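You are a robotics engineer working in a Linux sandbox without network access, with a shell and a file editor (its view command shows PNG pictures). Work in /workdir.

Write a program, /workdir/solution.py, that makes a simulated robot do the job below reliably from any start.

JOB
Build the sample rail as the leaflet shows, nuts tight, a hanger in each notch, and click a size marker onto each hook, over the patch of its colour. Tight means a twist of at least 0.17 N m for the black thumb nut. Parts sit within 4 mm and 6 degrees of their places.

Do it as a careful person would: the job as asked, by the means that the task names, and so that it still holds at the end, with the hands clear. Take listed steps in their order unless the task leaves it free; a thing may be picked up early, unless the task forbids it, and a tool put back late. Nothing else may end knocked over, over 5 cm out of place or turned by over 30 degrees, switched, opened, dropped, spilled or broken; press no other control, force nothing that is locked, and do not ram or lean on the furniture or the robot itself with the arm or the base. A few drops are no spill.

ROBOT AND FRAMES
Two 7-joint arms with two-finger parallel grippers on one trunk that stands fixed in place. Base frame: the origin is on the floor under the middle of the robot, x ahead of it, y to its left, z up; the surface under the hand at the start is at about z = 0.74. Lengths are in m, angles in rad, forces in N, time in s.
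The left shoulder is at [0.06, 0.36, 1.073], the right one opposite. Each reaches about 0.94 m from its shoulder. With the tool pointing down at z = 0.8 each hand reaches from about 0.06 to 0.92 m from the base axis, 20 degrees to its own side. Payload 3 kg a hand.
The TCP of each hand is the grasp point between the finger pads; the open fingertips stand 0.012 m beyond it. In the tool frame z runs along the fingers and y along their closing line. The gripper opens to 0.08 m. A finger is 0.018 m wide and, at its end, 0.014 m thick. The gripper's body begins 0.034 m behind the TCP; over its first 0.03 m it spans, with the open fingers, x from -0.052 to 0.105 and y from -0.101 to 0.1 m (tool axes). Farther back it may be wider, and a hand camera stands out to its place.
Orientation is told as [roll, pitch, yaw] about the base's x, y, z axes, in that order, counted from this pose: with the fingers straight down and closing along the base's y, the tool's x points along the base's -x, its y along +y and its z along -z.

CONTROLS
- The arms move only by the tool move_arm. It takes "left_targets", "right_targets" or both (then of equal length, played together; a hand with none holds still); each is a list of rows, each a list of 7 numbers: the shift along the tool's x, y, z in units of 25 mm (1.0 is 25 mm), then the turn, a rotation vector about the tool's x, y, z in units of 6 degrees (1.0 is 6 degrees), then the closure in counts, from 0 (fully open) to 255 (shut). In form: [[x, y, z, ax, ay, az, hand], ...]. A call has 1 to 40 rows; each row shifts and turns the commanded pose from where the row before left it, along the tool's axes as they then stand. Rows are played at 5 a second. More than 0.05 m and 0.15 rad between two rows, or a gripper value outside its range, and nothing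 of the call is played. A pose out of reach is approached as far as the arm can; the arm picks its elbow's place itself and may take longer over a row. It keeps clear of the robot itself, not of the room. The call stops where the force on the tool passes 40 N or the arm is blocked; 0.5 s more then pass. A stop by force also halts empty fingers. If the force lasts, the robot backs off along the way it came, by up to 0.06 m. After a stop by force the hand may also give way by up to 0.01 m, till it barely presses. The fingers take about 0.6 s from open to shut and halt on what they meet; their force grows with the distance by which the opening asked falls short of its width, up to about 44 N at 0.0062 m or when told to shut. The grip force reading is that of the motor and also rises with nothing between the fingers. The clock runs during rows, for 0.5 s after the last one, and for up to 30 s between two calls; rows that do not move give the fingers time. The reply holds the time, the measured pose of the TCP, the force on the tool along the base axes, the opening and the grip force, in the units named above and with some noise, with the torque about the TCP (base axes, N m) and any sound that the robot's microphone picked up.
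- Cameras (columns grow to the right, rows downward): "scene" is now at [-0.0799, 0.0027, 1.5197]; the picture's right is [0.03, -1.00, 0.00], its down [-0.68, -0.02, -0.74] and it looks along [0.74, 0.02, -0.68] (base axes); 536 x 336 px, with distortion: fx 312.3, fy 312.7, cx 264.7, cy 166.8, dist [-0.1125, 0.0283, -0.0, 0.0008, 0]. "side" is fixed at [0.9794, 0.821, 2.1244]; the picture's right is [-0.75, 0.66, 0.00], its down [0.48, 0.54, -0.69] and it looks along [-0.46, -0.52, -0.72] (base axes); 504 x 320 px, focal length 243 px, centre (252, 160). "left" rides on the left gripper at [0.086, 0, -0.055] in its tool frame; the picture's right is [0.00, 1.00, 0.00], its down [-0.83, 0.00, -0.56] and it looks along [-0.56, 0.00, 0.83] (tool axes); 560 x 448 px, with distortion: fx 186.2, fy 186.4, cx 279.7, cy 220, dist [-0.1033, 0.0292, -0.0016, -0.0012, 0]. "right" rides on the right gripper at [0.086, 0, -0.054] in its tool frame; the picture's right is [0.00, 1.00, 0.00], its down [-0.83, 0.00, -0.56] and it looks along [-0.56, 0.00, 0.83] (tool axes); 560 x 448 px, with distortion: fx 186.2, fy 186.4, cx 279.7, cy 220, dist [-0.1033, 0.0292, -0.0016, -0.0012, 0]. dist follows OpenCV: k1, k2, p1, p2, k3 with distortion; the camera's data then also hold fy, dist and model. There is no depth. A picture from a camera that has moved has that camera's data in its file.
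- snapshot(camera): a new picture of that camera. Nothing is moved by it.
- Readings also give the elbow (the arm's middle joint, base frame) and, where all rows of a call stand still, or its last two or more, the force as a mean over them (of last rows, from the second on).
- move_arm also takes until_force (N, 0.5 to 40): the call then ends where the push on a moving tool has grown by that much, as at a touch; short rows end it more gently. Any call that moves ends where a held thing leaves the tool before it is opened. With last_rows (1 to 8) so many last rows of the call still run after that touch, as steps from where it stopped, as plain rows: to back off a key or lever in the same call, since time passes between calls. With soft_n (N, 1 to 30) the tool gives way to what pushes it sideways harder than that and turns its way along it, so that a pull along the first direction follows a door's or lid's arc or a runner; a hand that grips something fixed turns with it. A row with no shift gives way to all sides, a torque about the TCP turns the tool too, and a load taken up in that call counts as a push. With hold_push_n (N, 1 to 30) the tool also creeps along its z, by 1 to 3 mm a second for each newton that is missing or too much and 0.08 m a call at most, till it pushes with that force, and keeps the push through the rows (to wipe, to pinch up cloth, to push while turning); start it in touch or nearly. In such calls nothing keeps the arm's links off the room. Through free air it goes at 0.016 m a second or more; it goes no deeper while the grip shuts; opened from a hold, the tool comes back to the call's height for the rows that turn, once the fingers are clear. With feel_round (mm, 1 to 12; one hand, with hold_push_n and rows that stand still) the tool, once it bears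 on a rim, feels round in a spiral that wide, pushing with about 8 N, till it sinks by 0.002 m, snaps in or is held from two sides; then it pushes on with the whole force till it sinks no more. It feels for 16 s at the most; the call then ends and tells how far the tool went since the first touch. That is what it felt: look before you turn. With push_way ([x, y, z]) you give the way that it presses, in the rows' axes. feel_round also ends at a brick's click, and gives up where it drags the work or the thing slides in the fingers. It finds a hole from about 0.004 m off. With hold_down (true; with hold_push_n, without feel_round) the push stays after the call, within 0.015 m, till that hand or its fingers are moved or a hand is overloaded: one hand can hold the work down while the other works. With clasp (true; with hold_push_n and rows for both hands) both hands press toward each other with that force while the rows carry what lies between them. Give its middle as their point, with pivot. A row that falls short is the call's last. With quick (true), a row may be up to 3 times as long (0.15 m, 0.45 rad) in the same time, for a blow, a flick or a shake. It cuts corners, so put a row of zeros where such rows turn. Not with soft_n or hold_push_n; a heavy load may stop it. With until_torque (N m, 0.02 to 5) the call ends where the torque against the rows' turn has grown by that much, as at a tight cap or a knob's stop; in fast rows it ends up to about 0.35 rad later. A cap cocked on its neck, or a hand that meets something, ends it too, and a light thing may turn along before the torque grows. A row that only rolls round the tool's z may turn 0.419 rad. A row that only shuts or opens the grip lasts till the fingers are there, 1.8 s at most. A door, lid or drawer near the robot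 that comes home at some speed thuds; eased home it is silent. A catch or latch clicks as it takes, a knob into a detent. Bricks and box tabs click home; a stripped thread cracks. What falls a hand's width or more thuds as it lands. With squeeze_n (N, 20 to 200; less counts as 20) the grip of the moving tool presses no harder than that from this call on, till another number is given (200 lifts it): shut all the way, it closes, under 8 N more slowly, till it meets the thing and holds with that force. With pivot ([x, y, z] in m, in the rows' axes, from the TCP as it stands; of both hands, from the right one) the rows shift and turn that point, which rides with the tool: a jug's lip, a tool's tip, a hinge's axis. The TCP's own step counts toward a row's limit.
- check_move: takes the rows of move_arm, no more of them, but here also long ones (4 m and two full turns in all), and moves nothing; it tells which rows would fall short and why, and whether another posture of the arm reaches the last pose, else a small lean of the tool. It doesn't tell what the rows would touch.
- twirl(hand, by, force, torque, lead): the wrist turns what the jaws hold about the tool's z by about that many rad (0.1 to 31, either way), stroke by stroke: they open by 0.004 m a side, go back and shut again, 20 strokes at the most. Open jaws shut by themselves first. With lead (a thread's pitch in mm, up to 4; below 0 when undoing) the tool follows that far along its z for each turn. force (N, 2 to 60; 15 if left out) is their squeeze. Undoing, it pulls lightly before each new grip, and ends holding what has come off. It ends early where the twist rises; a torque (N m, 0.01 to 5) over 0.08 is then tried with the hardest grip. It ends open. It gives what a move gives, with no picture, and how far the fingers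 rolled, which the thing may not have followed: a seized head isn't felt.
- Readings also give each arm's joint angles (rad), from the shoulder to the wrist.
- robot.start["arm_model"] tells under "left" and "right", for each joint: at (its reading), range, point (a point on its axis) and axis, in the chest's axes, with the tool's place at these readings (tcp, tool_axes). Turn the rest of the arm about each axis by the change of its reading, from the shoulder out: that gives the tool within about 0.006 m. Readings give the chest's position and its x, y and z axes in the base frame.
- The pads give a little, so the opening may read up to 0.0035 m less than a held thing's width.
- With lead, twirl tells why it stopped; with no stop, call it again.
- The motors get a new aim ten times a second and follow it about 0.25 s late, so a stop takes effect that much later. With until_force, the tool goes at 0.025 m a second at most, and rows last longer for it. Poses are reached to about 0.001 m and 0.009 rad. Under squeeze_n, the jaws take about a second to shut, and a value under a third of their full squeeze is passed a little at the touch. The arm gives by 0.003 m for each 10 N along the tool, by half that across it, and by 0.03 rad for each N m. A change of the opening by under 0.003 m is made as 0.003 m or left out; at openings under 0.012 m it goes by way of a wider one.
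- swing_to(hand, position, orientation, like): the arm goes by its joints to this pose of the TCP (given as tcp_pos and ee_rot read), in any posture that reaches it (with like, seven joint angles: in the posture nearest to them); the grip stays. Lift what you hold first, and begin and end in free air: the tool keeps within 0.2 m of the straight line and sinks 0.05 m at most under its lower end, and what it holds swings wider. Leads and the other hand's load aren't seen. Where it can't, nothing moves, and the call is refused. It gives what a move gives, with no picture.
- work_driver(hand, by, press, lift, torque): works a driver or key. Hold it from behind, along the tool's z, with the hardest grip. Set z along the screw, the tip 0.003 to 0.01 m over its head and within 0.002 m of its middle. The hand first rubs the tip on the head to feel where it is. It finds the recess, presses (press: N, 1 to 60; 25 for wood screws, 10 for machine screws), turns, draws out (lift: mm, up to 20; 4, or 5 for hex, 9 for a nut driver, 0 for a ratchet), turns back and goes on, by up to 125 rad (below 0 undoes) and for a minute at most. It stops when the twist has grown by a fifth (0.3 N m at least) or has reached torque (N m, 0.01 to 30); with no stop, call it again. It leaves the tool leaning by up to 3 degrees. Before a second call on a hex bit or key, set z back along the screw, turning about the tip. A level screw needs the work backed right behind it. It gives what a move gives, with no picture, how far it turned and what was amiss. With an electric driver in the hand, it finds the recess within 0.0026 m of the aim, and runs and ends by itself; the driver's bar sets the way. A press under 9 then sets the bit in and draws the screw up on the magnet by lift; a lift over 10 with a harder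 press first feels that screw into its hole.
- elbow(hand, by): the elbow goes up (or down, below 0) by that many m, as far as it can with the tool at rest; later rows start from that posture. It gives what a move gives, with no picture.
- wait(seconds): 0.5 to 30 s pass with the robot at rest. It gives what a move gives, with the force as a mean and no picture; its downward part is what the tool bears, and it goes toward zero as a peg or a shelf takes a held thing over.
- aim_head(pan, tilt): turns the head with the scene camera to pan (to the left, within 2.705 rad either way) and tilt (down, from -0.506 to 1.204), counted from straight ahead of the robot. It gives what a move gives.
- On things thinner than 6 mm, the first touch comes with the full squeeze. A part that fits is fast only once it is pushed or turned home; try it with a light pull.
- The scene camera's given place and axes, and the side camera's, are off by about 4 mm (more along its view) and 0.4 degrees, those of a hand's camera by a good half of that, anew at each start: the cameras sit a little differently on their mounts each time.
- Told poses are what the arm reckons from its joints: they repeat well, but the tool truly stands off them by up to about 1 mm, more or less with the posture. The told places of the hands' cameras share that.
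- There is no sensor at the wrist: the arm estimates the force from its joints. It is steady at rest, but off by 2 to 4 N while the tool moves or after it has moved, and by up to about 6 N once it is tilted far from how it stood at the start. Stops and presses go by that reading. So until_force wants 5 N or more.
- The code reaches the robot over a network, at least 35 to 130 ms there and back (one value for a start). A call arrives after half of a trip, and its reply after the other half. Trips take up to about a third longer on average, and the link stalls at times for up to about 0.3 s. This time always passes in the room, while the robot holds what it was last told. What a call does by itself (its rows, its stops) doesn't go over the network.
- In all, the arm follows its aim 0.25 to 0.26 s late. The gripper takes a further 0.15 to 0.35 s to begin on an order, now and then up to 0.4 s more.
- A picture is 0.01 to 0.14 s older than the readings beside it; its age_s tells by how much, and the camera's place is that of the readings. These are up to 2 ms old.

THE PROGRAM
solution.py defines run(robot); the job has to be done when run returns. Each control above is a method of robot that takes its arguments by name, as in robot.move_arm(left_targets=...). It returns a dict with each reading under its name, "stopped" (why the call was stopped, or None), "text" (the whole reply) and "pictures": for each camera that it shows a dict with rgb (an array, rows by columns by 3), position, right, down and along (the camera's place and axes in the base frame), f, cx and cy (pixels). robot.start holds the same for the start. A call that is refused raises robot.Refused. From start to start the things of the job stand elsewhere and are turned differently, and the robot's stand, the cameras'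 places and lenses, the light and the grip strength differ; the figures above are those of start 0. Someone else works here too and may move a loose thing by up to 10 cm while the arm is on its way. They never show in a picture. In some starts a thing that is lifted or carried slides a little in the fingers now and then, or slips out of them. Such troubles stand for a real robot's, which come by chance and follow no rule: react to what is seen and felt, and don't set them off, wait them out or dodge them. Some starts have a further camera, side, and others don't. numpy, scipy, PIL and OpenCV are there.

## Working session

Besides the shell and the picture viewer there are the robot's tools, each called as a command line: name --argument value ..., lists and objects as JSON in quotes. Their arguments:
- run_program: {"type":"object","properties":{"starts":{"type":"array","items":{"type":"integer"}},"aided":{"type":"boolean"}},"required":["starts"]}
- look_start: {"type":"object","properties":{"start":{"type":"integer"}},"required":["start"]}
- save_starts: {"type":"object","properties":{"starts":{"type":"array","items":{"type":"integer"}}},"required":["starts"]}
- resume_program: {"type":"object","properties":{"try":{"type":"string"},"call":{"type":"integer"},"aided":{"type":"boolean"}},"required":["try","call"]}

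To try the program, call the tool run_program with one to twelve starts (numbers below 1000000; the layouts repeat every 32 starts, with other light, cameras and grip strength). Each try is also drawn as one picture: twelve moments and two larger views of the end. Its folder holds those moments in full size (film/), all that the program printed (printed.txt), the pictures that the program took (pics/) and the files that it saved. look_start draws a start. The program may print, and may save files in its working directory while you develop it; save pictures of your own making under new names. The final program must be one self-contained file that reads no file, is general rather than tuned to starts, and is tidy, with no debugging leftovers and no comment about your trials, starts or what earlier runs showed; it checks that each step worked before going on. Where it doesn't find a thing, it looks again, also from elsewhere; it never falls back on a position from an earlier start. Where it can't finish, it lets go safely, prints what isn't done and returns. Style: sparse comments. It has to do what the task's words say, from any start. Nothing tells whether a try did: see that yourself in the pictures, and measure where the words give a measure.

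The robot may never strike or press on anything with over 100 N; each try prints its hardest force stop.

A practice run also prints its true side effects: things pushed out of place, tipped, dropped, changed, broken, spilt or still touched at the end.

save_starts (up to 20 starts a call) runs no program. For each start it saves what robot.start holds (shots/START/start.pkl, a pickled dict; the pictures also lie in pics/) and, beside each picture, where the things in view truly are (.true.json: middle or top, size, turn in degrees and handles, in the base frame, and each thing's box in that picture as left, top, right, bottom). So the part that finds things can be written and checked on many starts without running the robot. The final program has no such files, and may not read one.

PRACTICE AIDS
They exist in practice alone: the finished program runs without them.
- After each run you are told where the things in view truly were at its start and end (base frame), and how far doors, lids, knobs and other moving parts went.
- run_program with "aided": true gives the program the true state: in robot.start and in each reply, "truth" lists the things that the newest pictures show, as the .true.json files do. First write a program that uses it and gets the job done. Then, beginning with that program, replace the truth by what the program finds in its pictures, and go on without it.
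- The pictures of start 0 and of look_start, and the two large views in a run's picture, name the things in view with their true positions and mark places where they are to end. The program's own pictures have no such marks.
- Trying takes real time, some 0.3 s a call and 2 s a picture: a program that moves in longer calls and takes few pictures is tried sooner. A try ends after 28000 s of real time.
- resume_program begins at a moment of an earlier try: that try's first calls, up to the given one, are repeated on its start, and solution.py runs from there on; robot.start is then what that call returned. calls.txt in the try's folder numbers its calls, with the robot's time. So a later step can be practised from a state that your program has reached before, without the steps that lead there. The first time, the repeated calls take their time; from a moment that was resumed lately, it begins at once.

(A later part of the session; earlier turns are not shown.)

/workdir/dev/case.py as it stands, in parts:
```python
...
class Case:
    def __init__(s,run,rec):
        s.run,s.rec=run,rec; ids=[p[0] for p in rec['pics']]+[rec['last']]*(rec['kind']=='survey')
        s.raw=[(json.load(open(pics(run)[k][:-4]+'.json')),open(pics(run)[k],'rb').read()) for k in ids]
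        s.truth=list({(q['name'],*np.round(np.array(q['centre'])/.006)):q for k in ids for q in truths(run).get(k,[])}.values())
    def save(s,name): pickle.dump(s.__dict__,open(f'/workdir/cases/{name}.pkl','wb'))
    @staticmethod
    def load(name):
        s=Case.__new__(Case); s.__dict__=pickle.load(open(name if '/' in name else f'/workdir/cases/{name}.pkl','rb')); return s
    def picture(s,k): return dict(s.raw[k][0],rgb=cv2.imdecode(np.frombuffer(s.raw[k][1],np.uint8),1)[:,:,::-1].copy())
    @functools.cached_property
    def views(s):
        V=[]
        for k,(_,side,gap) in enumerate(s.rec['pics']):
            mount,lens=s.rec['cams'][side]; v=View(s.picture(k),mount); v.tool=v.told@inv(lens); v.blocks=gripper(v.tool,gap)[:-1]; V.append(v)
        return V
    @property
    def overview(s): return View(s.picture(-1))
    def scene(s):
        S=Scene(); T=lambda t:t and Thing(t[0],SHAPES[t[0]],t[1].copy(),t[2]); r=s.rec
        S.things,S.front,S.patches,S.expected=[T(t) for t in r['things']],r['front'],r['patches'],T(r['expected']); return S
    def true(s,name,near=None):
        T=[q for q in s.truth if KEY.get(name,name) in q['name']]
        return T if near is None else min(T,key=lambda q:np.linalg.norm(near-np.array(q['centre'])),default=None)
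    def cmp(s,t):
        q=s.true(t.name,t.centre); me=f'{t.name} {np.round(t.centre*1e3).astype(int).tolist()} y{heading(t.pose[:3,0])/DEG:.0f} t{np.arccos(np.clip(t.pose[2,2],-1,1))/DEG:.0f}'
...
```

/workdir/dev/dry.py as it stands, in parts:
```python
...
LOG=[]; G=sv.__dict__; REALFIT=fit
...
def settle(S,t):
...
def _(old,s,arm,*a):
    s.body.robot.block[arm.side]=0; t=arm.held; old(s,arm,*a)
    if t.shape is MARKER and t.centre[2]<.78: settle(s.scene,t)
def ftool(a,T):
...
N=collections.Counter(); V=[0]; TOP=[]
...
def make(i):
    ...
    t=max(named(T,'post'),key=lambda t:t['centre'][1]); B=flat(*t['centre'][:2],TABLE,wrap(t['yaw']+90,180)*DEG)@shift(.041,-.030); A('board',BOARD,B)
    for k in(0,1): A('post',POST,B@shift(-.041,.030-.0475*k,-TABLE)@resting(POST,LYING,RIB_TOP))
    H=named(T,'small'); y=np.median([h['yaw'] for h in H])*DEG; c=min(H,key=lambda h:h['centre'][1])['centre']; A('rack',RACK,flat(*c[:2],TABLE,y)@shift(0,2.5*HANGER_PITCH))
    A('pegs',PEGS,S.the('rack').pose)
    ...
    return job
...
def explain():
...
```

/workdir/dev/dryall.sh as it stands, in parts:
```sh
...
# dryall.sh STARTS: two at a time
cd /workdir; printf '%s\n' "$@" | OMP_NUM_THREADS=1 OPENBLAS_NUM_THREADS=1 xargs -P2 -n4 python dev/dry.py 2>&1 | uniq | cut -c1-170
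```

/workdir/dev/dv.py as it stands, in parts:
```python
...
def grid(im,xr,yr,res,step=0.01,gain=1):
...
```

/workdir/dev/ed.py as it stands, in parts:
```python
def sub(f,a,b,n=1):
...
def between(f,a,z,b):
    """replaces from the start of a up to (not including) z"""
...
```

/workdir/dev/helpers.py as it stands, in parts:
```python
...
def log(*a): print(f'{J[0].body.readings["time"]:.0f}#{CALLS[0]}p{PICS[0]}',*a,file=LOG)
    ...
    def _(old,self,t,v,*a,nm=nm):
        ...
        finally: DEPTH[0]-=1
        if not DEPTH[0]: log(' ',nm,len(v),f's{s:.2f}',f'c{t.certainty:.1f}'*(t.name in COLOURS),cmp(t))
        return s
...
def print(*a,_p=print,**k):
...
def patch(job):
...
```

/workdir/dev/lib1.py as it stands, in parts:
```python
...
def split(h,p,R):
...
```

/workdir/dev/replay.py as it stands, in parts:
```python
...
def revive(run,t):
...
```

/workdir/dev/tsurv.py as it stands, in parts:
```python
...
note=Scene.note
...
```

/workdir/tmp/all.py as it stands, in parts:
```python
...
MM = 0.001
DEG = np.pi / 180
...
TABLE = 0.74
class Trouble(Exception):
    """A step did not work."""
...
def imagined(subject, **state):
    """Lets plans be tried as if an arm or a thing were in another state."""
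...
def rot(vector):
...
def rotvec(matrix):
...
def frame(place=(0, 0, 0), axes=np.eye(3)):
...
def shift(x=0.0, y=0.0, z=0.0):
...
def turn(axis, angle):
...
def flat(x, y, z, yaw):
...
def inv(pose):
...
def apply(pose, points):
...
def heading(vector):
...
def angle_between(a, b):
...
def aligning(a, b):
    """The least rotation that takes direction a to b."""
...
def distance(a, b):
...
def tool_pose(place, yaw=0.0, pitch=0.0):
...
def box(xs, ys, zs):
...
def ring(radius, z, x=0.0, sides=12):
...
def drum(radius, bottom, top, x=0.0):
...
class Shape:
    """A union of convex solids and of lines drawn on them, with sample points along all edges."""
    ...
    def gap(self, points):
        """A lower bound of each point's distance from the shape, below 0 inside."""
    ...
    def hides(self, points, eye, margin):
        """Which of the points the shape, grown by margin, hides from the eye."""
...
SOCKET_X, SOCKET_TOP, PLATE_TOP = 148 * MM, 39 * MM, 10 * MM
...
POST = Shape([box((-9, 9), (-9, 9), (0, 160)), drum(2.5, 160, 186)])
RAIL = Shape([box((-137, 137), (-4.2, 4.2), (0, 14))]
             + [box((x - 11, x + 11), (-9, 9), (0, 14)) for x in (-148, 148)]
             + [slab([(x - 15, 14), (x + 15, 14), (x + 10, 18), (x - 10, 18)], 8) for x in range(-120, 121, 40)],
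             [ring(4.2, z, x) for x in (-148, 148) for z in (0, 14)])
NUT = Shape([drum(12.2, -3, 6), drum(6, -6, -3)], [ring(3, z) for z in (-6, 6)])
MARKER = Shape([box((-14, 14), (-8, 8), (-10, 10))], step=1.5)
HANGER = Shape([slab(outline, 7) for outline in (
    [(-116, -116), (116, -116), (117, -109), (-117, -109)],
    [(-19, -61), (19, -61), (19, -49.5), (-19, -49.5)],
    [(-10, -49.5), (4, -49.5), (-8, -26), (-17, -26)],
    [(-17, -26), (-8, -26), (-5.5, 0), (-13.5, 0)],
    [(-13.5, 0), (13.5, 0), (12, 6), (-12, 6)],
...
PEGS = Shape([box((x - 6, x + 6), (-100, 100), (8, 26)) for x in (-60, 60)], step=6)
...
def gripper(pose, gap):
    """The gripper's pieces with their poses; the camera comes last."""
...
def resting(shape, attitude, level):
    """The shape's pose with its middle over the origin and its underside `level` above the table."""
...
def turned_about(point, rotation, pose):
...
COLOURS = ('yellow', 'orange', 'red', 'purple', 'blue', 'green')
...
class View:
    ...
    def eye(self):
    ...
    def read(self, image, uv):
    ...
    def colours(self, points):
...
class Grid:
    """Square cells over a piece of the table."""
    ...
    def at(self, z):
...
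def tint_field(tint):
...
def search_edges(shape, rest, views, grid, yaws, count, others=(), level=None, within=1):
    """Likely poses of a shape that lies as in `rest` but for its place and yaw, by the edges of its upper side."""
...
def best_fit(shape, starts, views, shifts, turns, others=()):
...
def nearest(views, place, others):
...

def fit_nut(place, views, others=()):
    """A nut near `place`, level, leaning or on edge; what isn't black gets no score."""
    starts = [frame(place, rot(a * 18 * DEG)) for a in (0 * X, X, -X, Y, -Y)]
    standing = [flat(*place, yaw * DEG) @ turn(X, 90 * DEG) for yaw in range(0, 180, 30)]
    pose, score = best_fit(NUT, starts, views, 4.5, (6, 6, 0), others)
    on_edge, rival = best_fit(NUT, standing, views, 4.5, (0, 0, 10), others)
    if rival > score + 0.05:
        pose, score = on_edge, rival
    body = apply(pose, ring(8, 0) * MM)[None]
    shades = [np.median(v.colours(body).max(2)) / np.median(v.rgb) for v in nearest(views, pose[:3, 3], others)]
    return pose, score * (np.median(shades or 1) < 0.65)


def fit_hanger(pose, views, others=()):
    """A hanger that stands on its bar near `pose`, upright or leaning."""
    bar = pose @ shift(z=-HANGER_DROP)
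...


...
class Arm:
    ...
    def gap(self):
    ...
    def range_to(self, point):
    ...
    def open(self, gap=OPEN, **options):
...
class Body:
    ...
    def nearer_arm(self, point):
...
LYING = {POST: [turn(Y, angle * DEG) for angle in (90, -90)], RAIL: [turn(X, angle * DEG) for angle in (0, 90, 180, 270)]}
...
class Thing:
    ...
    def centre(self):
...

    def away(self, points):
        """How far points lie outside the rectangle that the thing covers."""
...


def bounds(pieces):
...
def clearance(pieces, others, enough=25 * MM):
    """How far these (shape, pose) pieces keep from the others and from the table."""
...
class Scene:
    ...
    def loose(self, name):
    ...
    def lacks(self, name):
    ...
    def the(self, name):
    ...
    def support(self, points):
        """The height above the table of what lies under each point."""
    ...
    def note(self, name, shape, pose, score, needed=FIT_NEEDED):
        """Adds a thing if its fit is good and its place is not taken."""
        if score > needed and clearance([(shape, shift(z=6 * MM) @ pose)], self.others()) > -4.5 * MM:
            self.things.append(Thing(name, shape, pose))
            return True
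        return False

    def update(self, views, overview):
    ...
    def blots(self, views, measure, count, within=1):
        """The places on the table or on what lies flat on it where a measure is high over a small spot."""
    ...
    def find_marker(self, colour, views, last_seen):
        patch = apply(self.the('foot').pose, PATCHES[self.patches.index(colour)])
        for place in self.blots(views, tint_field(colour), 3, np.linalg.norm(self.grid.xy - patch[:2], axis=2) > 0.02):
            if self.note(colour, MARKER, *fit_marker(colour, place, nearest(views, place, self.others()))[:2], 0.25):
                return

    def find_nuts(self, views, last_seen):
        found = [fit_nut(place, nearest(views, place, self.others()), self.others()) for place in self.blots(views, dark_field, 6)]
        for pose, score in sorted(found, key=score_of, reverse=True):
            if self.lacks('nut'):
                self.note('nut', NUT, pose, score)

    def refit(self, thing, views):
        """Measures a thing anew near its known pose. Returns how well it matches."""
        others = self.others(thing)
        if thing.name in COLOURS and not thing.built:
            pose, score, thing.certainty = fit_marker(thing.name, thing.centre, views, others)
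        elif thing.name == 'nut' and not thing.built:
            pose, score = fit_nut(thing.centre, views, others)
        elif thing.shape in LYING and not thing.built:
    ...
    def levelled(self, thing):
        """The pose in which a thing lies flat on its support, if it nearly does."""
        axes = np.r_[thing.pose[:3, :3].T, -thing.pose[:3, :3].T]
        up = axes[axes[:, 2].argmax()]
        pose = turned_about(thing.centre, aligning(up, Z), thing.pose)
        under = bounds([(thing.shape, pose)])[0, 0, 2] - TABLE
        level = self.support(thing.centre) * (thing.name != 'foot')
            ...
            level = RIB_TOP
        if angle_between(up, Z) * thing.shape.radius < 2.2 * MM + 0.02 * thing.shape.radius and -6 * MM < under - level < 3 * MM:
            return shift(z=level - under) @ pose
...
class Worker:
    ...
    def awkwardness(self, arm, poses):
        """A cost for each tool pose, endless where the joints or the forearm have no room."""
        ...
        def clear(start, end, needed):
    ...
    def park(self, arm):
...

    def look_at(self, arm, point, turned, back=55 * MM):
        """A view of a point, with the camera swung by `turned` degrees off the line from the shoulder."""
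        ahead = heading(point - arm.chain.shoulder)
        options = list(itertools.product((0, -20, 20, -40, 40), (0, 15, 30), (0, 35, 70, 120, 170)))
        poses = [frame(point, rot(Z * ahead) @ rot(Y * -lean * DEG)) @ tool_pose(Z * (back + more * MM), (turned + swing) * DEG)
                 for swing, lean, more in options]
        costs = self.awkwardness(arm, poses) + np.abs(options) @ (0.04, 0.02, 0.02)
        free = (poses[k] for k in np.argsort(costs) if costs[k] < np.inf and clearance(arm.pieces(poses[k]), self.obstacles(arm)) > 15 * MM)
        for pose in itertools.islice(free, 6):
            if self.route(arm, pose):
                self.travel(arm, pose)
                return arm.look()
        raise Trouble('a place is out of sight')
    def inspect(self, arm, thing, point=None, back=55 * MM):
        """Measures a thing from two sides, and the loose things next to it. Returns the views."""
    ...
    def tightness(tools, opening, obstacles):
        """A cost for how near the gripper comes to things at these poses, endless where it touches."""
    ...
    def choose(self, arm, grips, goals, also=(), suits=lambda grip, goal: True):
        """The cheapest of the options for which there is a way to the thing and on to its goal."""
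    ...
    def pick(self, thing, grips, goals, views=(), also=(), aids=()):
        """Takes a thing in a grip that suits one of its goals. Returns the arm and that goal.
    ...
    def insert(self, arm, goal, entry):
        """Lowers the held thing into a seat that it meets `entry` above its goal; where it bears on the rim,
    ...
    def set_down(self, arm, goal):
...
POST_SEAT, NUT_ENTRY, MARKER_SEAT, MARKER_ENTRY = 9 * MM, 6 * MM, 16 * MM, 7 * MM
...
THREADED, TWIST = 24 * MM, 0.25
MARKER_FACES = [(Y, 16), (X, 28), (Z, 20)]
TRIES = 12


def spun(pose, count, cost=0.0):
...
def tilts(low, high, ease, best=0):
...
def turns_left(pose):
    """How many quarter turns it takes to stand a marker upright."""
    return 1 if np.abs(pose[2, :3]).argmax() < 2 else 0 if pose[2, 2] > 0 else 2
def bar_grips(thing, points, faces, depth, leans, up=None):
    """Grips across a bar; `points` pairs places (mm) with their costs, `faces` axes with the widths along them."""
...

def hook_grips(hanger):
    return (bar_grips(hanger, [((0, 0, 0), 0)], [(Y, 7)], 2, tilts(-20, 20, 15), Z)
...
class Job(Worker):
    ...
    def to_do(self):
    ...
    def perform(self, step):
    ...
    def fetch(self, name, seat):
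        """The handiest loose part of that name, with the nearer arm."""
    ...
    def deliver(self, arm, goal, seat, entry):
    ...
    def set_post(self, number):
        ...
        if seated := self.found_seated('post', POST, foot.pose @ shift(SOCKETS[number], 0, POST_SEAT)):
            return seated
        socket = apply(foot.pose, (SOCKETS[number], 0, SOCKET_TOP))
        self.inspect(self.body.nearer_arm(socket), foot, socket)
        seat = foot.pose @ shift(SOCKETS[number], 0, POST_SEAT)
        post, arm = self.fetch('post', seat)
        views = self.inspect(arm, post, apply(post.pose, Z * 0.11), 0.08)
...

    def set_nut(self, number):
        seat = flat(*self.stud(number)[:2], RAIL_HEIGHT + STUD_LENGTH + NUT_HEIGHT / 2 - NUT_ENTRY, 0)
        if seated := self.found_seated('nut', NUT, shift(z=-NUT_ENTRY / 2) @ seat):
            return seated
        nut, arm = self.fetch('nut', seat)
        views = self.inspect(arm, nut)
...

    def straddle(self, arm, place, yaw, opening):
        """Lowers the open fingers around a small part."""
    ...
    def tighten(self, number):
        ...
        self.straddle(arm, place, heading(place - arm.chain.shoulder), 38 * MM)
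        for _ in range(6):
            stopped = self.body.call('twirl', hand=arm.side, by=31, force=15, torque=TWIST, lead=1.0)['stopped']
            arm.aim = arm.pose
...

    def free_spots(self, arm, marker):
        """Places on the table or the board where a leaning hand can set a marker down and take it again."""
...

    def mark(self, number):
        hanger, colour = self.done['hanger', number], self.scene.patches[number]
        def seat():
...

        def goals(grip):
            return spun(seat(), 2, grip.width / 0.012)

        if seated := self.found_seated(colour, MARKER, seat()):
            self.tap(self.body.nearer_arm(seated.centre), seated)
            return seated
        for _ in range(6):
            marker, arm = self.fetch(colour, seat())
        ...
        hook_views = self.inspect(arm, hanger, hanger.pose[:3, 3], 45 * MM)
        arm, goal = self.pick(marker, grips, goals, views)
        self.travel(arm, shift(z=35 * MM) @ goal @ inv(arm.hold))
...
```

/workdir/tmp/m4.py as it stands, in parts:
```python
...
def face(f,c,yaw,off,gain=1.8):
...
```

```bash
cd /workdir && python - <<'E'
import sys; sys.path.insert(0,'dev')
from ed import *
sub('dev/dry.py','resting(POST,LYING,','resting(POST,LYING[POST][0],')
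sub('dev/dry.py',"if t.shape is MARKER and t.centre[2]<.78: settle(s.scene,t)","""if t.shape is NUT and abs(t.pose[2,2])<.7: t.pose=t.pose@turn(Z,np.arctan2(t.pose[2,1],t.pose[2,0]))
    if t.shape in(MARKER,NUT) and t.centre[2]<.78: settle(s.scene,t)""")
s=open('dev/dry.py').read().replace('ON_SIDE','LYING[RAIL][1]'); open('dev/dry.py','w').write(s)
sub('j','''MARKER_FACES = [(Y, 16), (X, 28), (Z, 20)]
''','''MARKER_FACES = [(Y, 16), (X, 28), (Z, 20)]
NUT_FACES = [(axis, 24) for axis in ring(1, 0, sides=24)[:12]]
''')
sub('j','"""How many quarter turns it takes to stand a marker upright."""','"""How many quarter turns it takes to stand a small part upright."""')
sub('j','def hook_grips(','''def wide_grips(part, depths=(6.5, 2.5), ease=45):
    """Grips on a marker or a nut with any lean that the table allows."""
    faces = MARKER_FACES if part.shape is MARKER else [face for face in NUT_FACES if abs(part.pose[2, :3] @ face[0]) < 0.25]
    return [grip for depth in depths for grip in bar_grips(part, [((0, 0, 2), 3 - depth / 2.2)], faces, depth,
                                                           [(tilt, (tilt / ease) ** 2) for tilt in range(-30, 51, 10)])]


def marker_grips(marker):
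    """Grips that leave a marker's slot free and can press it home."""
    grips = bar_grips(marker, [((0, 0, 0), 0)], MARKER_FACES[:2], 6.5, tilts(-40, 40, 20))
    return [grip for grip in grips if grip.hold(grip.pose)[2, 2] < -np.cos(22 * DEG)]


def hook_grips(''')
between('j',"        nut, arm = self.fetch('nut', seat)","    def straddle",'''        def goals(grip):
            return spun(seat, 12)

        nut, grips, views = self.prepare('nut', seat, lambda nut: wide_grips(nut, (6.5, 3.5, 1), 25), goals)
        return self.deliver(*self.pick(nut, grips, goals, views), seat, NUT_ENTRY)

''')
sub('j','''            return seated
        def goals(grip):
            return spun(seat, 12)

''','''            return seated
''')
sub('j','''    def set_nut(self, number):
''','''    def set_nut(self, number):
        def goals(grip):
            return spun(seat, 12)

''')
between('j','    def free_spots','    def mark(self','''    def free_spots(self, arm, part):
        """Places on the table or the board where a leaning hand can set a small part down and take it again."""
        room, others, spots = Shape([drum(30, 2, 30)], step=6), self.scene.others(part), []
        low, high = self.scene.the('board').centre[1] - 0.1, self.scene.the('rack').centre[1]
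        for place in Grid((self.scene.front + 0.06, low), (0.85, high), 0.025).at(TABLE).reshape(-1, 3):
            levels = self.scene.support(place + box((-22, 22), (-22, 22), (0,)) * MM)
            place[2] += levels.max()
            if 0.45 < arm.range_to(place) < 0.76 and not np.ptp(levels) and clearance([(room, frame(place))], others) > 1 * MM:
                spots.append(place)
        tools = [tool_pose(place + Z * 15 * MM, heading(place - arm.chain.shoulder), pitch * DEG) for place in spots for pitch in (-30, 0, 40)]
        costs = self.awkwardness(arm, tools) + [self.tightness([tool], 0.04, others) for tool in tools] if tools else []
        costs = np.minimum(costs, 4).reshape(-1, 3) @ (2, 2, 1) + [2 * np.linalg.norm(place - part.centre) for place in spots]
        return [spots[k] for k in np.argsort(costs)[:15:3]]

    @staticmethod
    def turnings(grip, spots, most_left):
        """Poses to let a part go in, so that at most so many quarter turns are left to stand it up, with their costs."""
        hold, attitudes = grip.hold(grip.pose), []
        for tilt in range(-30, 51, 5):
            tool = tool_pose((0, 0, 0), 0, tilt * DEG)
            topple = np.arccos(np.abs((tool @ hold @ turn(Z, heading(grip.axis)))[2, :3]).max().clip(0, 1)) / DEG
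            on_edge = grip.thing.shape is NUT and turns_left(tool @ hold)
            if topple < (13 if on_edge else 26) and turns_left(tool @ hold) <= most_left:
                lowest = bounds([(grip.thing.shape, tool @ hold), *gripper(tool, grip.opening)[:2]])[:, 0, 2]
                fall = (lowest[0] - lowest.min()) / (3 * MM)
                attitudes.append(((topple / 15) ** 2 + (tilt / 50) ** 2 + fall ** 2, shift(z=1 * MM - lowest.min()) @ tool @ hold))
        yaw = heading(grip.pose[:3, 1]) - 90 * DEG
        return [(cost + 0.1 * rank + 0.3 * spin ** 2, flat(*spot, yaw + spin) @ attitude)
                for cost, attitude in sorted(attitudes, key=lambda a: a[0])[:2]
                for rank, spot in enumerate(spots) for spin in np.arange(-180, 180, 30) * DEG]

    def turn_up(self, arm, part, views):
        """Gives a small part a quarter turn toward upright, or else moves it to where the next step can be done."""
        def upward(grip):
            return self.turnings(grip, spots, left - 1)

        spots, left = self.free_spots(arm, part), turns_left(part.pose)
        if left and any(self.choose(hand, wide_grips(part), upward)[1] for hand in self.body.arms):
            return self.set_down(*self.pick(part, wide_grips(part), upward, views))
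        places = []
        for spot, yaw in itertools.product(spots, range(0, 360, 45)):
            place = flat(*spot[:2], 0, yaw * DEG) @ resting(part.shape, frame(axes=part.toppled[:3, :3]), spot[2] - TABLE)
            with imagined(part, pose=place):
                cost = self.choose(arm, wide_grips(part), upward)[0] if left else 0
            if cost < np.inf:
                places.append((cost, place))
            if yaw == 315 and len(places) > 3:
                break
        return self.set_down(*self.pick(part, wide_grips(part), lambda grip: places, views))

    def prepare(self, name, seat, grips_on, goals):
        """Turns or moves a small part till it can be taken to its seat. Returns it with its grips and its views."""
        for _ in range(6):
            part, arm = self.fetch(name, seat)
            views = self.inspect(arm, part)
            if any(self.choose(hand, grips_on(part), goals)[1] for hand in self.body.arms):
                return part, grips_on(part), views
            self.turn_up(arm, part, views)
        raise Trouble(f'the {name} does not come to stand upright')

''')
between('j',"        for _ in range(6):\n            marker, arm = self.fetch(colour","        arm, goal = self.pick(marker, grips, goals, views)",'''        marker, grips, views = self.prepare(colour, seat(), marker_grips, goals)
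        hook_views = self.inspect(self.body.nearer_arm(marker.centre), hanger, hanger.pose[:3, 3], 45 * MM)
''')
sub('s','''    def away(self, points):''','''    @property
    def toppled(self):
        """Its pose when turned about its middle to rest on the nearest side."""
        pose = self.pose @ turn(Z, heading(self.pose[2]) * (self.shape is NUT))
        up = max([*pose[:3, :3].T, *-pose[:3, :3].T], key=lambda axis: axis[2])
        return turned_about(self.centre, aligning(up, Z), self.pose)

    def away(self, points):''')
sub('s','''        axes = np.r_[thing.pose[:3, :3].T, -thing.pose[:3, :3].T]
        up = axes[axes[:, 2].argmax()]
        pose = turned_about(thing.centre, aligning(up, Z), thing.pose)
''','''        pose, radius = thing.toppled, thing.shape.radius
''')
sub('s','if angle_between(up, Z) * thing.shape.radius < 2.2 * MM + 0.02 * thing.shape.radius and','if np.linalg.norm(rotvec(inv(pose) @ thing.pose)) * radius < 2.2 * MM + 0.02 * radius and')
between('h','    def look_at','        free = (poses','''    def look_at(self, arm, point, turned, back=55 * MM):
        """A free view of a point, with the camera swung by about `turned` degrees off the line from the shoulder."""
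        def hidden(eye):
            return sum(shape.hides(apply(inv(pose), around), apply(inv(pose), eye), 0).mean()
                       for shape, pose in self.scene.others() if shape.gap(apply(inv(pose), point)) > 3 * MM)

        ahead, around = heading(point - arm.chain.shoulder), point + ring(8, 3, sides=6) * MM
        options = list(itertools.product(range(-80, 81, 20), (0, 15, 30), (0, 35, 70, 120, 170)))
        poses = [frame(point, rot(Z * ahead) @ rot(Y * -lean * DEG)) @ tool_pose(Z * (back + more * MM), (turned + swing) * DEG)
                 for swing, lean, more in options]
        costs = self.awkwardness(arm, poses) + np.abs(options) @ (0.04, 0.02, 0.02) + [4 * hidden((pose @ arm.lens)[:3, 3]) for pose in poses]
''')
E
cat > tmp/n3.py <<'E'
import sys; sys.path.insert(0,'/workdir/dev')
from case import *
for f in sorted(glob.glob('/workdir/cases/*.pkl')):
    c=Case.load(f); S=c.scene(); out=[]
    for q in c.true('nut'):
        p=np.array(q['centre']); V=[v for v in nearest(c.views,p,[(t.shape,t.pose) for t in S.things if t.built and t.name!='nut']) if np.linalg.norm(v.eye-p)<(.45 if 'survey' in f else .25)]
        if p[2]>.9 or not V: continue
        sh=[np.median(v.colours((p+ring(8,3)*MM)[None]).max(2)) for v in V]
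        out.append(' '.join(f'{np.median([s/np.percentile(v.rgb.max(2),k) for s,v in zip(sh,V)]):.2f}' for k in(50,75)))
    if out: print(f.split('/')[-1],out)
E
python tmp/n3.py
```

```text
226_close2.pkl ['0.36 0.29']
226_close3.pkl ['0.32 0.27', '0.34 0.29']
226_close4.pkl ['0.37 0.32']
226_close5.pkl ['0.46 0.40', '0.39 0.33']
226_survey0.pkl ['0.38 0.31', '0.38 0.31']
227_close1.pkl ['0.38 0.34']
227_survey0.pkl ['0.36 0.30']
229_close1.pkl ['0.37 0.31']
229_survey0.pkl ['0.24 0.21']
231_close3.pkl ['0.36 0.32']
231_close4.pkl ['0.37 0.32']
231_survey0.pkl ['0.31 0.25', '0.37 0.27']
233_close2.pkl ['0.35 0.31', '0.35 0.31']
233_close3.pkl ['0.35 0.31', '0.35 0.31']
233_survey0.pkl ['0.34 0.27', '0.34 0.27']
241_close2.pkl ['0.36 0.31']
241_close3.pkl ['0.34 0.29', '0.39 0.32']
241_close4.pkl ['0.41 0.35', '0.36 0.31']
241_survey0.pkl ['0.40 0.31', '0.37 0.29']
250_close2.pkl ['0.34 0.30', '0.35 0.31']
250_close3.pkl ['0.32 0.29', '0.34 0.31']
250_survey0.pkl ['0.34 0.27', '0.34 0.25']
255_close2.pkl ['0.36 0.32', '0.37 0.33']
255_close3.pkl ['0.38 0.33', '0.37 0.33']
255_survey0.pkl ['0.35 0.29', '0.36 0.29']
7_hover.pkl ['0.38 0.34']
```

```bash
cd /workdir && python - <<'E'
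import sys; sys.path.insert(0,'dev')
from ed import *
sub('h','point)) > 3 * MM)\n\n        ahead','point)) > 8 * MM)\n\n        ahead')
between('f','def fit_nut(','def fit_hanger','''def fit_nut(place, views, others=()):
    """A nut near `place`, on its hub, on its back or on edge; what isn't black gets no score."""
    level = [frame(place, rot(a * 18 * DEG)) for a in (0 * X, X, -X, Y, -Y)]
    on_edge = [flat(*place, yaw * DEG) @ turn(X, 90 * DEG) for yaw in range(0, 360, 30)]
    found = [best_fit(NUT, starts, views, 4.5, turns, others) for starts, turns in (
        (level, (6, 6, 0)), ([pose @ turn(X, np.pi) for pose in level], (6, 6, 0)), (on_edge, (0, 0, 10)))]
    NUTS[:] = [round(float(score), 2) for _, score in found]  #dev
    pose, score = found[np.argmax([score - doubt for (_, score), doubt in zip(found, (0, 0.02, 0.05))])]
    body = apply(pose, ring(8, 2) * MM)[None]
    shades = [np.median(v.colours(body).max(2)) / np.percentile(v.rgb.max(2), 75) for v in nearest(views, pose[:3, 3], others)]
    return pose, score * (np.median(shades or 1) < 0.55)
NUTS = []  #dev


''')
sub('s','''        for place in self.blots(views, tint_field(colour), 3, np.linalg.norm(self.grid.xy - patch[:2], axis=2) > 0.02):
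''','''        places = self.blots(views, tint_field(colour), 3, np.linalg.norm(self.grid.xy - patch[:2], axis=2) > 0.02)
        for place in [thing.centre for thing in last_seen] + places + [patch + 8 * MM * Z]:
''')
between('s','    def find_nuts','    def refit','''    def find_nuts(self, views, last_seen):
        """Nuts show as dark blots, but on and next to the dark foot only by their rims."""
        places = [thing.centre for thing in last_seen] + self.blots(views, dark_field, 6)
        foot = self.the('foot').away(self.grid.at(TABLE))
        for level, zone in ((PLATE_TOP, foot < 0), (0, (foot > 0) & (foot < 0.05))):
            places += [pose[:3, 3] for pose in search_edges(NUT, resting(NUT, np.eye(4), level), views, self.grid, [0], 6,
                                                           self.others(), TABLE + level + 10 * MM, zone)]
        found = [fit_nut(place, nearest(views, place, self.others()), self.others()) for place in places]
        for pose, score in sorted(found, key=score_of, reverse=True):
            if self.lacks('nut'):
                self.note('nut', NUT, pose, score)

''')
sub('d',"f'c{t.certainty:.1f}'*(t.name in COLOURS),","f'c{t.certainty:.1f}'*(t.name in COLOURS)+str(NUTS)*(t.name=='nut' and nm=='refit' and not t.built),")
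E
python dev/tsurv.py nut 227 229 231 250 i7 2>&1 | cut -c1-100
cat > dev/mcs.py <<'E'
"""mcs.py KIND RUN N [v]: a small part dropped at random near the foot in the state before the first step of that kind"""
from replay import *
import re
kind,run,n=sys.argv[1],sys.argv[2],sys.argv[3]; V[0]='v' in sys.argv; explain() if V[0] else 0
t=float(re.findall(r'(\d+)#\S+ == '+kind,open(f'/workdir/runs/{run}/log.txt').read())[0]); bad=0
for seed in (range(int(n)) if n[0]!='=' else eval(n[1:]+',')):
    job=revive(run,t); S=job.scene; S.__dict__.setdefault('expected',None); rng=np.random.default_rng(seed); N.clear(); job.failed=[]; step=job.to_do()[0]
    if not any(t.name=='pegs' for t in S.things): S.things.append(Thing('pegs',PEGS,S.the('rack').pose))
    h=S.loose('nut' if kind=='nut' else S.patches[step[1]])[0]
    while 1:
        p=apply(S.the('foot').pose,(rng.uniform(-.23,.23),rng.uniform(-.1,.1),0)); A=turn(X,rng.choice([0,1,2,2] if kind=='nut' else [0,1,2,3])*np.pi/2)
        h.pose=flat(*p[:2],1e-4,rng.uniform(0,7))@resting(h.shape,A,S.support(p))
        if p[0]>S.front+.015 and clearance([(h.shape,h.pose)],S.others(h))>=0: break
    job.fetch=lambda *a:(h,job.body.nearer_arm(h.centre)); d=f'{np.round(apply(inv(S.the("foot").pose),h.centre)*1e3)} y{h.centre[1]:.2f} tilt{np.arccos(h.pose[2,2].clip(-1,1))/DEG:.0f}'; t0=time.process_time()
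    for a in job.body.arms: job.park(a)
    try: job.perform(step); r='ok'
    except Trouble as e: r=f'!! {e}'; bad+=1
    if r!='ok' or V[0] or LOG: print(seed,d,r,dict(N),f'cpu{time.process_time()-t0:.0f}',LOG[:1],flush=True); LOG.clear()
print(run,'bad',bad,'of',n)
E
cd dev; (timeout 550 python mcs.py nut 022_start233 24 > ../tmp/o1.txt 2>&1 &); timeout 400 python mcs.py nut 022_start236 24 > ../tmp/o2.txt 2>&1; cat ../tmp/o1.txt ../tmp/o2.txt
```

```text
227_survey0 23s lacks []
    0.55 nut [700, -164, 744] y1 t18 err[2.0, -1.3, -1.5] /y96 t0
229_survey0 25s lacks []
    0.46 nut [686, 237, 759] y9 t90 err[-0.4, 0.2, -1.9] /y10 t90
231_survey0 38s lacks []
    0.78 nut [861, -262, 754] y-0 t1 err[0.2, 0.9, 0.3] /y57 t0
    0.78 nut [861, -262, 754] y-0 t1 err[0.4, 0.7, 0.1] /y57 t0
250_survey0 27s lacks []
    0.69 nut [882, -355, 755] y0 t2 err[-0.2, 0.1, 0.7] /y177 t0
    0.69 nut [882, -355, 754] y0 t2 err[0.3, -0.4, 0.1] /y177 t0
i7 29s lacks []
    0.77 nut [669, -396, 750] y-0 t23 err[0.7, -1.9, 2.2] /y-84 t25
    0.68 nut [862, -266, 755] y-0 t1 err[1.0, -2.6, 0.9] /y57 t0
0 [ 63. -46.  22.] y0.11 tilt90 !! no grip on the nut will do {} cpu34 []
2 [-110.  -40.   22.] y-0.07 tilt90 !! no grip on the nut will do {} cpu13 []
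4 [ 49. -25.  16.] y0.09 tilt180 !! no grip on the nut will do {} cpu55 []
5 [-122.  -13.   16.] y-0.08 tilt180 !! no grip on the nut will do {} cpu43 []
6 [ 18. -31.  16.] y0.06 tilt180 !! no grip on the nut will do {'nut': 2} cpu171 []
7 [58. 79.  6.] y0.10 tilt180 !! no grip on the nut will do {'nut': 1} cpu56 []
0 [ 63. -46.  22.] y0.14 tilt90 !! no grip on the nut will do {} cpu22 []
2 [-110.  -40.   22.] y-0.03 tilt90 !! no grip on the nut will do {} cpu13 []
4 [204.   2.   6.] y0.27 tilt180 !! no grip on the nut will do {'nut': 1} cpu28 []
6 [ 18. -31.  16.] y0.09 tilt180 !! no grip on the nut will do {'nut': 1} cpu82 []
10 [210. -58.   6.] y0.28 tilt180 !! no grip on the nut will do {} cpu72 []
11 [-162.   86.    6.] y-0.11 tilt180 !! no grip on the nut will do {} cpu43 []
14 [152. -28.  16.] y0.22 tilt0 !! no grip on the nut will do {} cpu10 []
```

```bash
cd /workdir && python - <<'E'
import sys; sys.path.insert(0,'dev')
from ed import *
sub('s','''        if score > needed and clearance([(shape, shift(z=6 * MM) @ pose)], self.others()) > -4.5 * MM:
            self.things.append(Thing(name, shape, pose))
            return True
        return False
''','''        if score <= needed or clearance([(shape, shift(z=6 * MM) @ pose)], self.others()) < -4.5 * MM \\
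                or any(t.shape is shape and distance(t.pose, pose) < 10 * MM for t in self.things):
            return False
        self.things.append(Thing(name, shape, pose))
        return True
''')
E
pkill -f mcs.py; sed -n '/def explain/,/^def [a-z]*(.*):$/p' dev/dry.py | cut -c1-250 | head -30; cd dev; timeout 300 python mcs.py nut 022_start236 =0,14,4 v 2>&1 | cut -c1-220 | head -40
```

```text
def explain():
    @wrapm(Worker,'pick')
    def _(old,s,t,grips,goals,views=(),also=(),aids=()):
        try: return old(s,t,grips,goals,views,also,aids)
        except Trouble as e:
            if 'no grip' in str(e): why(s,t,grips,goals,also)
            raise
    @wrapm(Worker,'travel')
    def _(old,s,arm,goal,*a):
        try: return old(s,arm,goal,*a)
        except Trouble:
            print(' route',arm.held and arm.held.name,ftool(arm,arm.aim),'->',ftool(arm,goal)); O=s.obstacles(arm)
            for h in(0.95,1.04,1.13):
                up,over=s.raised(arm,arm.aim,h),s.raised(arm,goal,h)
                for nm,a,b in(('up',arm.aim,up),('across',up,over),('down',over,goal)):
                    P=arm.way(a,b,.015,.1); r,q,f=arm.chain.solve(P)
                    print('   ',h,nm,f'room{r.min():.2f} jump{np.abs(np.diff(q,axis=0)).max(initial=0):.1f} tool{min(clearance(arm.pieces(p),O) for p in P)*1e3:.0f} fore{min(clearance([(FOREARM,x)],O) for x in f)*1e3:.0f}',end=';')
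                print()
            raise
== nut 1
 why nut [691.  136.4 762.3] [90.   0.   6.6] 36
   {('left', 'pick reach'): 36, ('right', 'pick reach'): 36}
0 [ 63. -46.  22.] y0.14 tilt90 !! no grip on the nut will do {} cpu22 []
== nut 1
 why nut [656.7 220.8 756.1] [  0.   0. -15.] 432
   {('left', 'pick reach'): 177, ('left', 'pick hits', 'rail'): 107, 'best': np.float64(-3.6), ('left', 'pick hits', 'post'): 100, ('left', 'pick hits', 'foot'): 31, ('left', 'pick hits', 'hanger'): 17, ('right', 'pick h
14 [152. -28.  16.] y0.22 tilt0 !! no grip on the nut will do {} cpu11 []
== nut 1
  picked nut [-0.5  0.9  0. ] tilt50 r[618, 266, 782] lean[2, -50] spin182 -> r[607, 271, 756] lean[1, -30] spin2 cpu3.8
  carry top962
 why nut [618.1 271.2 752.2] [-177.6  -90.     0. ] 36
   {('left', 'pick reach'): 16, ('left', 'pick hits', 'post'): 16, 'best': np.float64(-4.0), ('left', 'pick hits', 'hanger'): 4, ('right', 'pick hits', 'post'): 4, ('right', 'pick reach'): 28, ('right', 'goal reach'): 4}
4 [204.   2.   6.] y0.27 tilt180 !! no grip on the nut will do {'nut': 1} cpu31 []
022_start236 bad 3 of =0,14,4
```

```bash
cd /workdir && python - <<'E'
import sys; sys.path.insert(0,'dev')
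from ed import *
sub('j','NUT_FACES = [(axis, 24) for axis in ring(1, 0, sides=24)[:12]]','NUT_FACES = [(axis, 24) for axis in ring(1, 0, sides=24)[:12]] + [(Z, 12)]')
sub('j','''        costs = np.minimum(costs, 4).reshape(-1, 3) @ (2, 2, 1) + [2 * np.linalg.norm(place - part.centre) for place in spots]
''','''        tall = np.concatenate([apply(t.pose, t.shape.points[::9]) for t in self.scene.things if t.shape in (POST, HANGER, RAIL)])
        costs = np.minimum(costs, 4).reshape(-1, 3) @ (2, 2, 1) + [
            2 * np.linalg.norm(place - part.centre) - 25 * min(np.linalg.norm((tall - place)[:, :2], axis=1).min(), 0.18) for place in spots]
''')
E
cd dev; (timeout 570 python mcs.py nut 022_start233 24 > ../tmp/o1.txt 2>&1 &); timeout 570 python mcs.py nut 022_start236 24 > ../tmp/o2.txt 2>&1; cat ../tmp/o1.txt; echo; cat ../tmp/o2.txt
```

```text
0 [ 63. -46.  22.] y0.11 tilt90 !! no grip on the nut will do {} cpu11 []
2 [-110.  -40.   22.] y-0.07 tilt90 !! no grip on the nut will do {} cpu13 []
4 [ 49. -25.  16.] y0.09 tilt180 !! no grip on the nut will do {} cpu49 []
5 [-122.  -13.   16.] y-0.08 tilt180 !! no grip on the nut will do {} cpu38 []
6 [ 18. -31.  16.] y0.06 tilt180 !! no grip on the nut will do {} cpu47 []
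7 [58. 79.  6.] y0.10 tilt180 !! no grip on the nut will do {'nut': 1} cpu53 []
10 [210. -58.   6.] y0.25 tilt180 !! no grip on the nut will do {} cpu38 []
14 [152. -28.  16.] y0.19 tilt0 !! no grip on the nut will do {} cpu9 []
15 [ 33. -71.  12.] y0.08 tilt90 !! no grip on the nut will do {} cpu23 []
16 [ 31. -14.  16.] y0.07 tilt180 !! no grip on the nut will do {} cpu45 []

0 [ 63. -46.  22.] y0.14 tilt90 !! no grip on the nut will do {} cpu11 []
2 [-110.  -40.   22.] y-0.03 tilt90 !! no grip on the nut will do {} cpu11 []
4 [204.   2.   6.] y0.27 tilt180 !! no grip on the nut will do {'nut': 2} cpu44 []
10 [210. -58.   6.] y0.28 tilt180 !! no grip on the nut will do {} cpu52 []
11 [-162.   86.    6.] y-0.11 tilt180 !! no grip on the nut will do {} cpu40 []
14 [152. -28.  16.] y0.22 tilt0 !! no grip on the nut will do {} cpu10 []
20 [-101.   -8.   16.] y-0.03 tilt180 !! no grip on the nut will do {} cpu31 []
23 [89. 28. 22.] y0.15 tilt90 !! no grip on the nut will do {} cpu11 []
022_start236 bad 8 of 24
```

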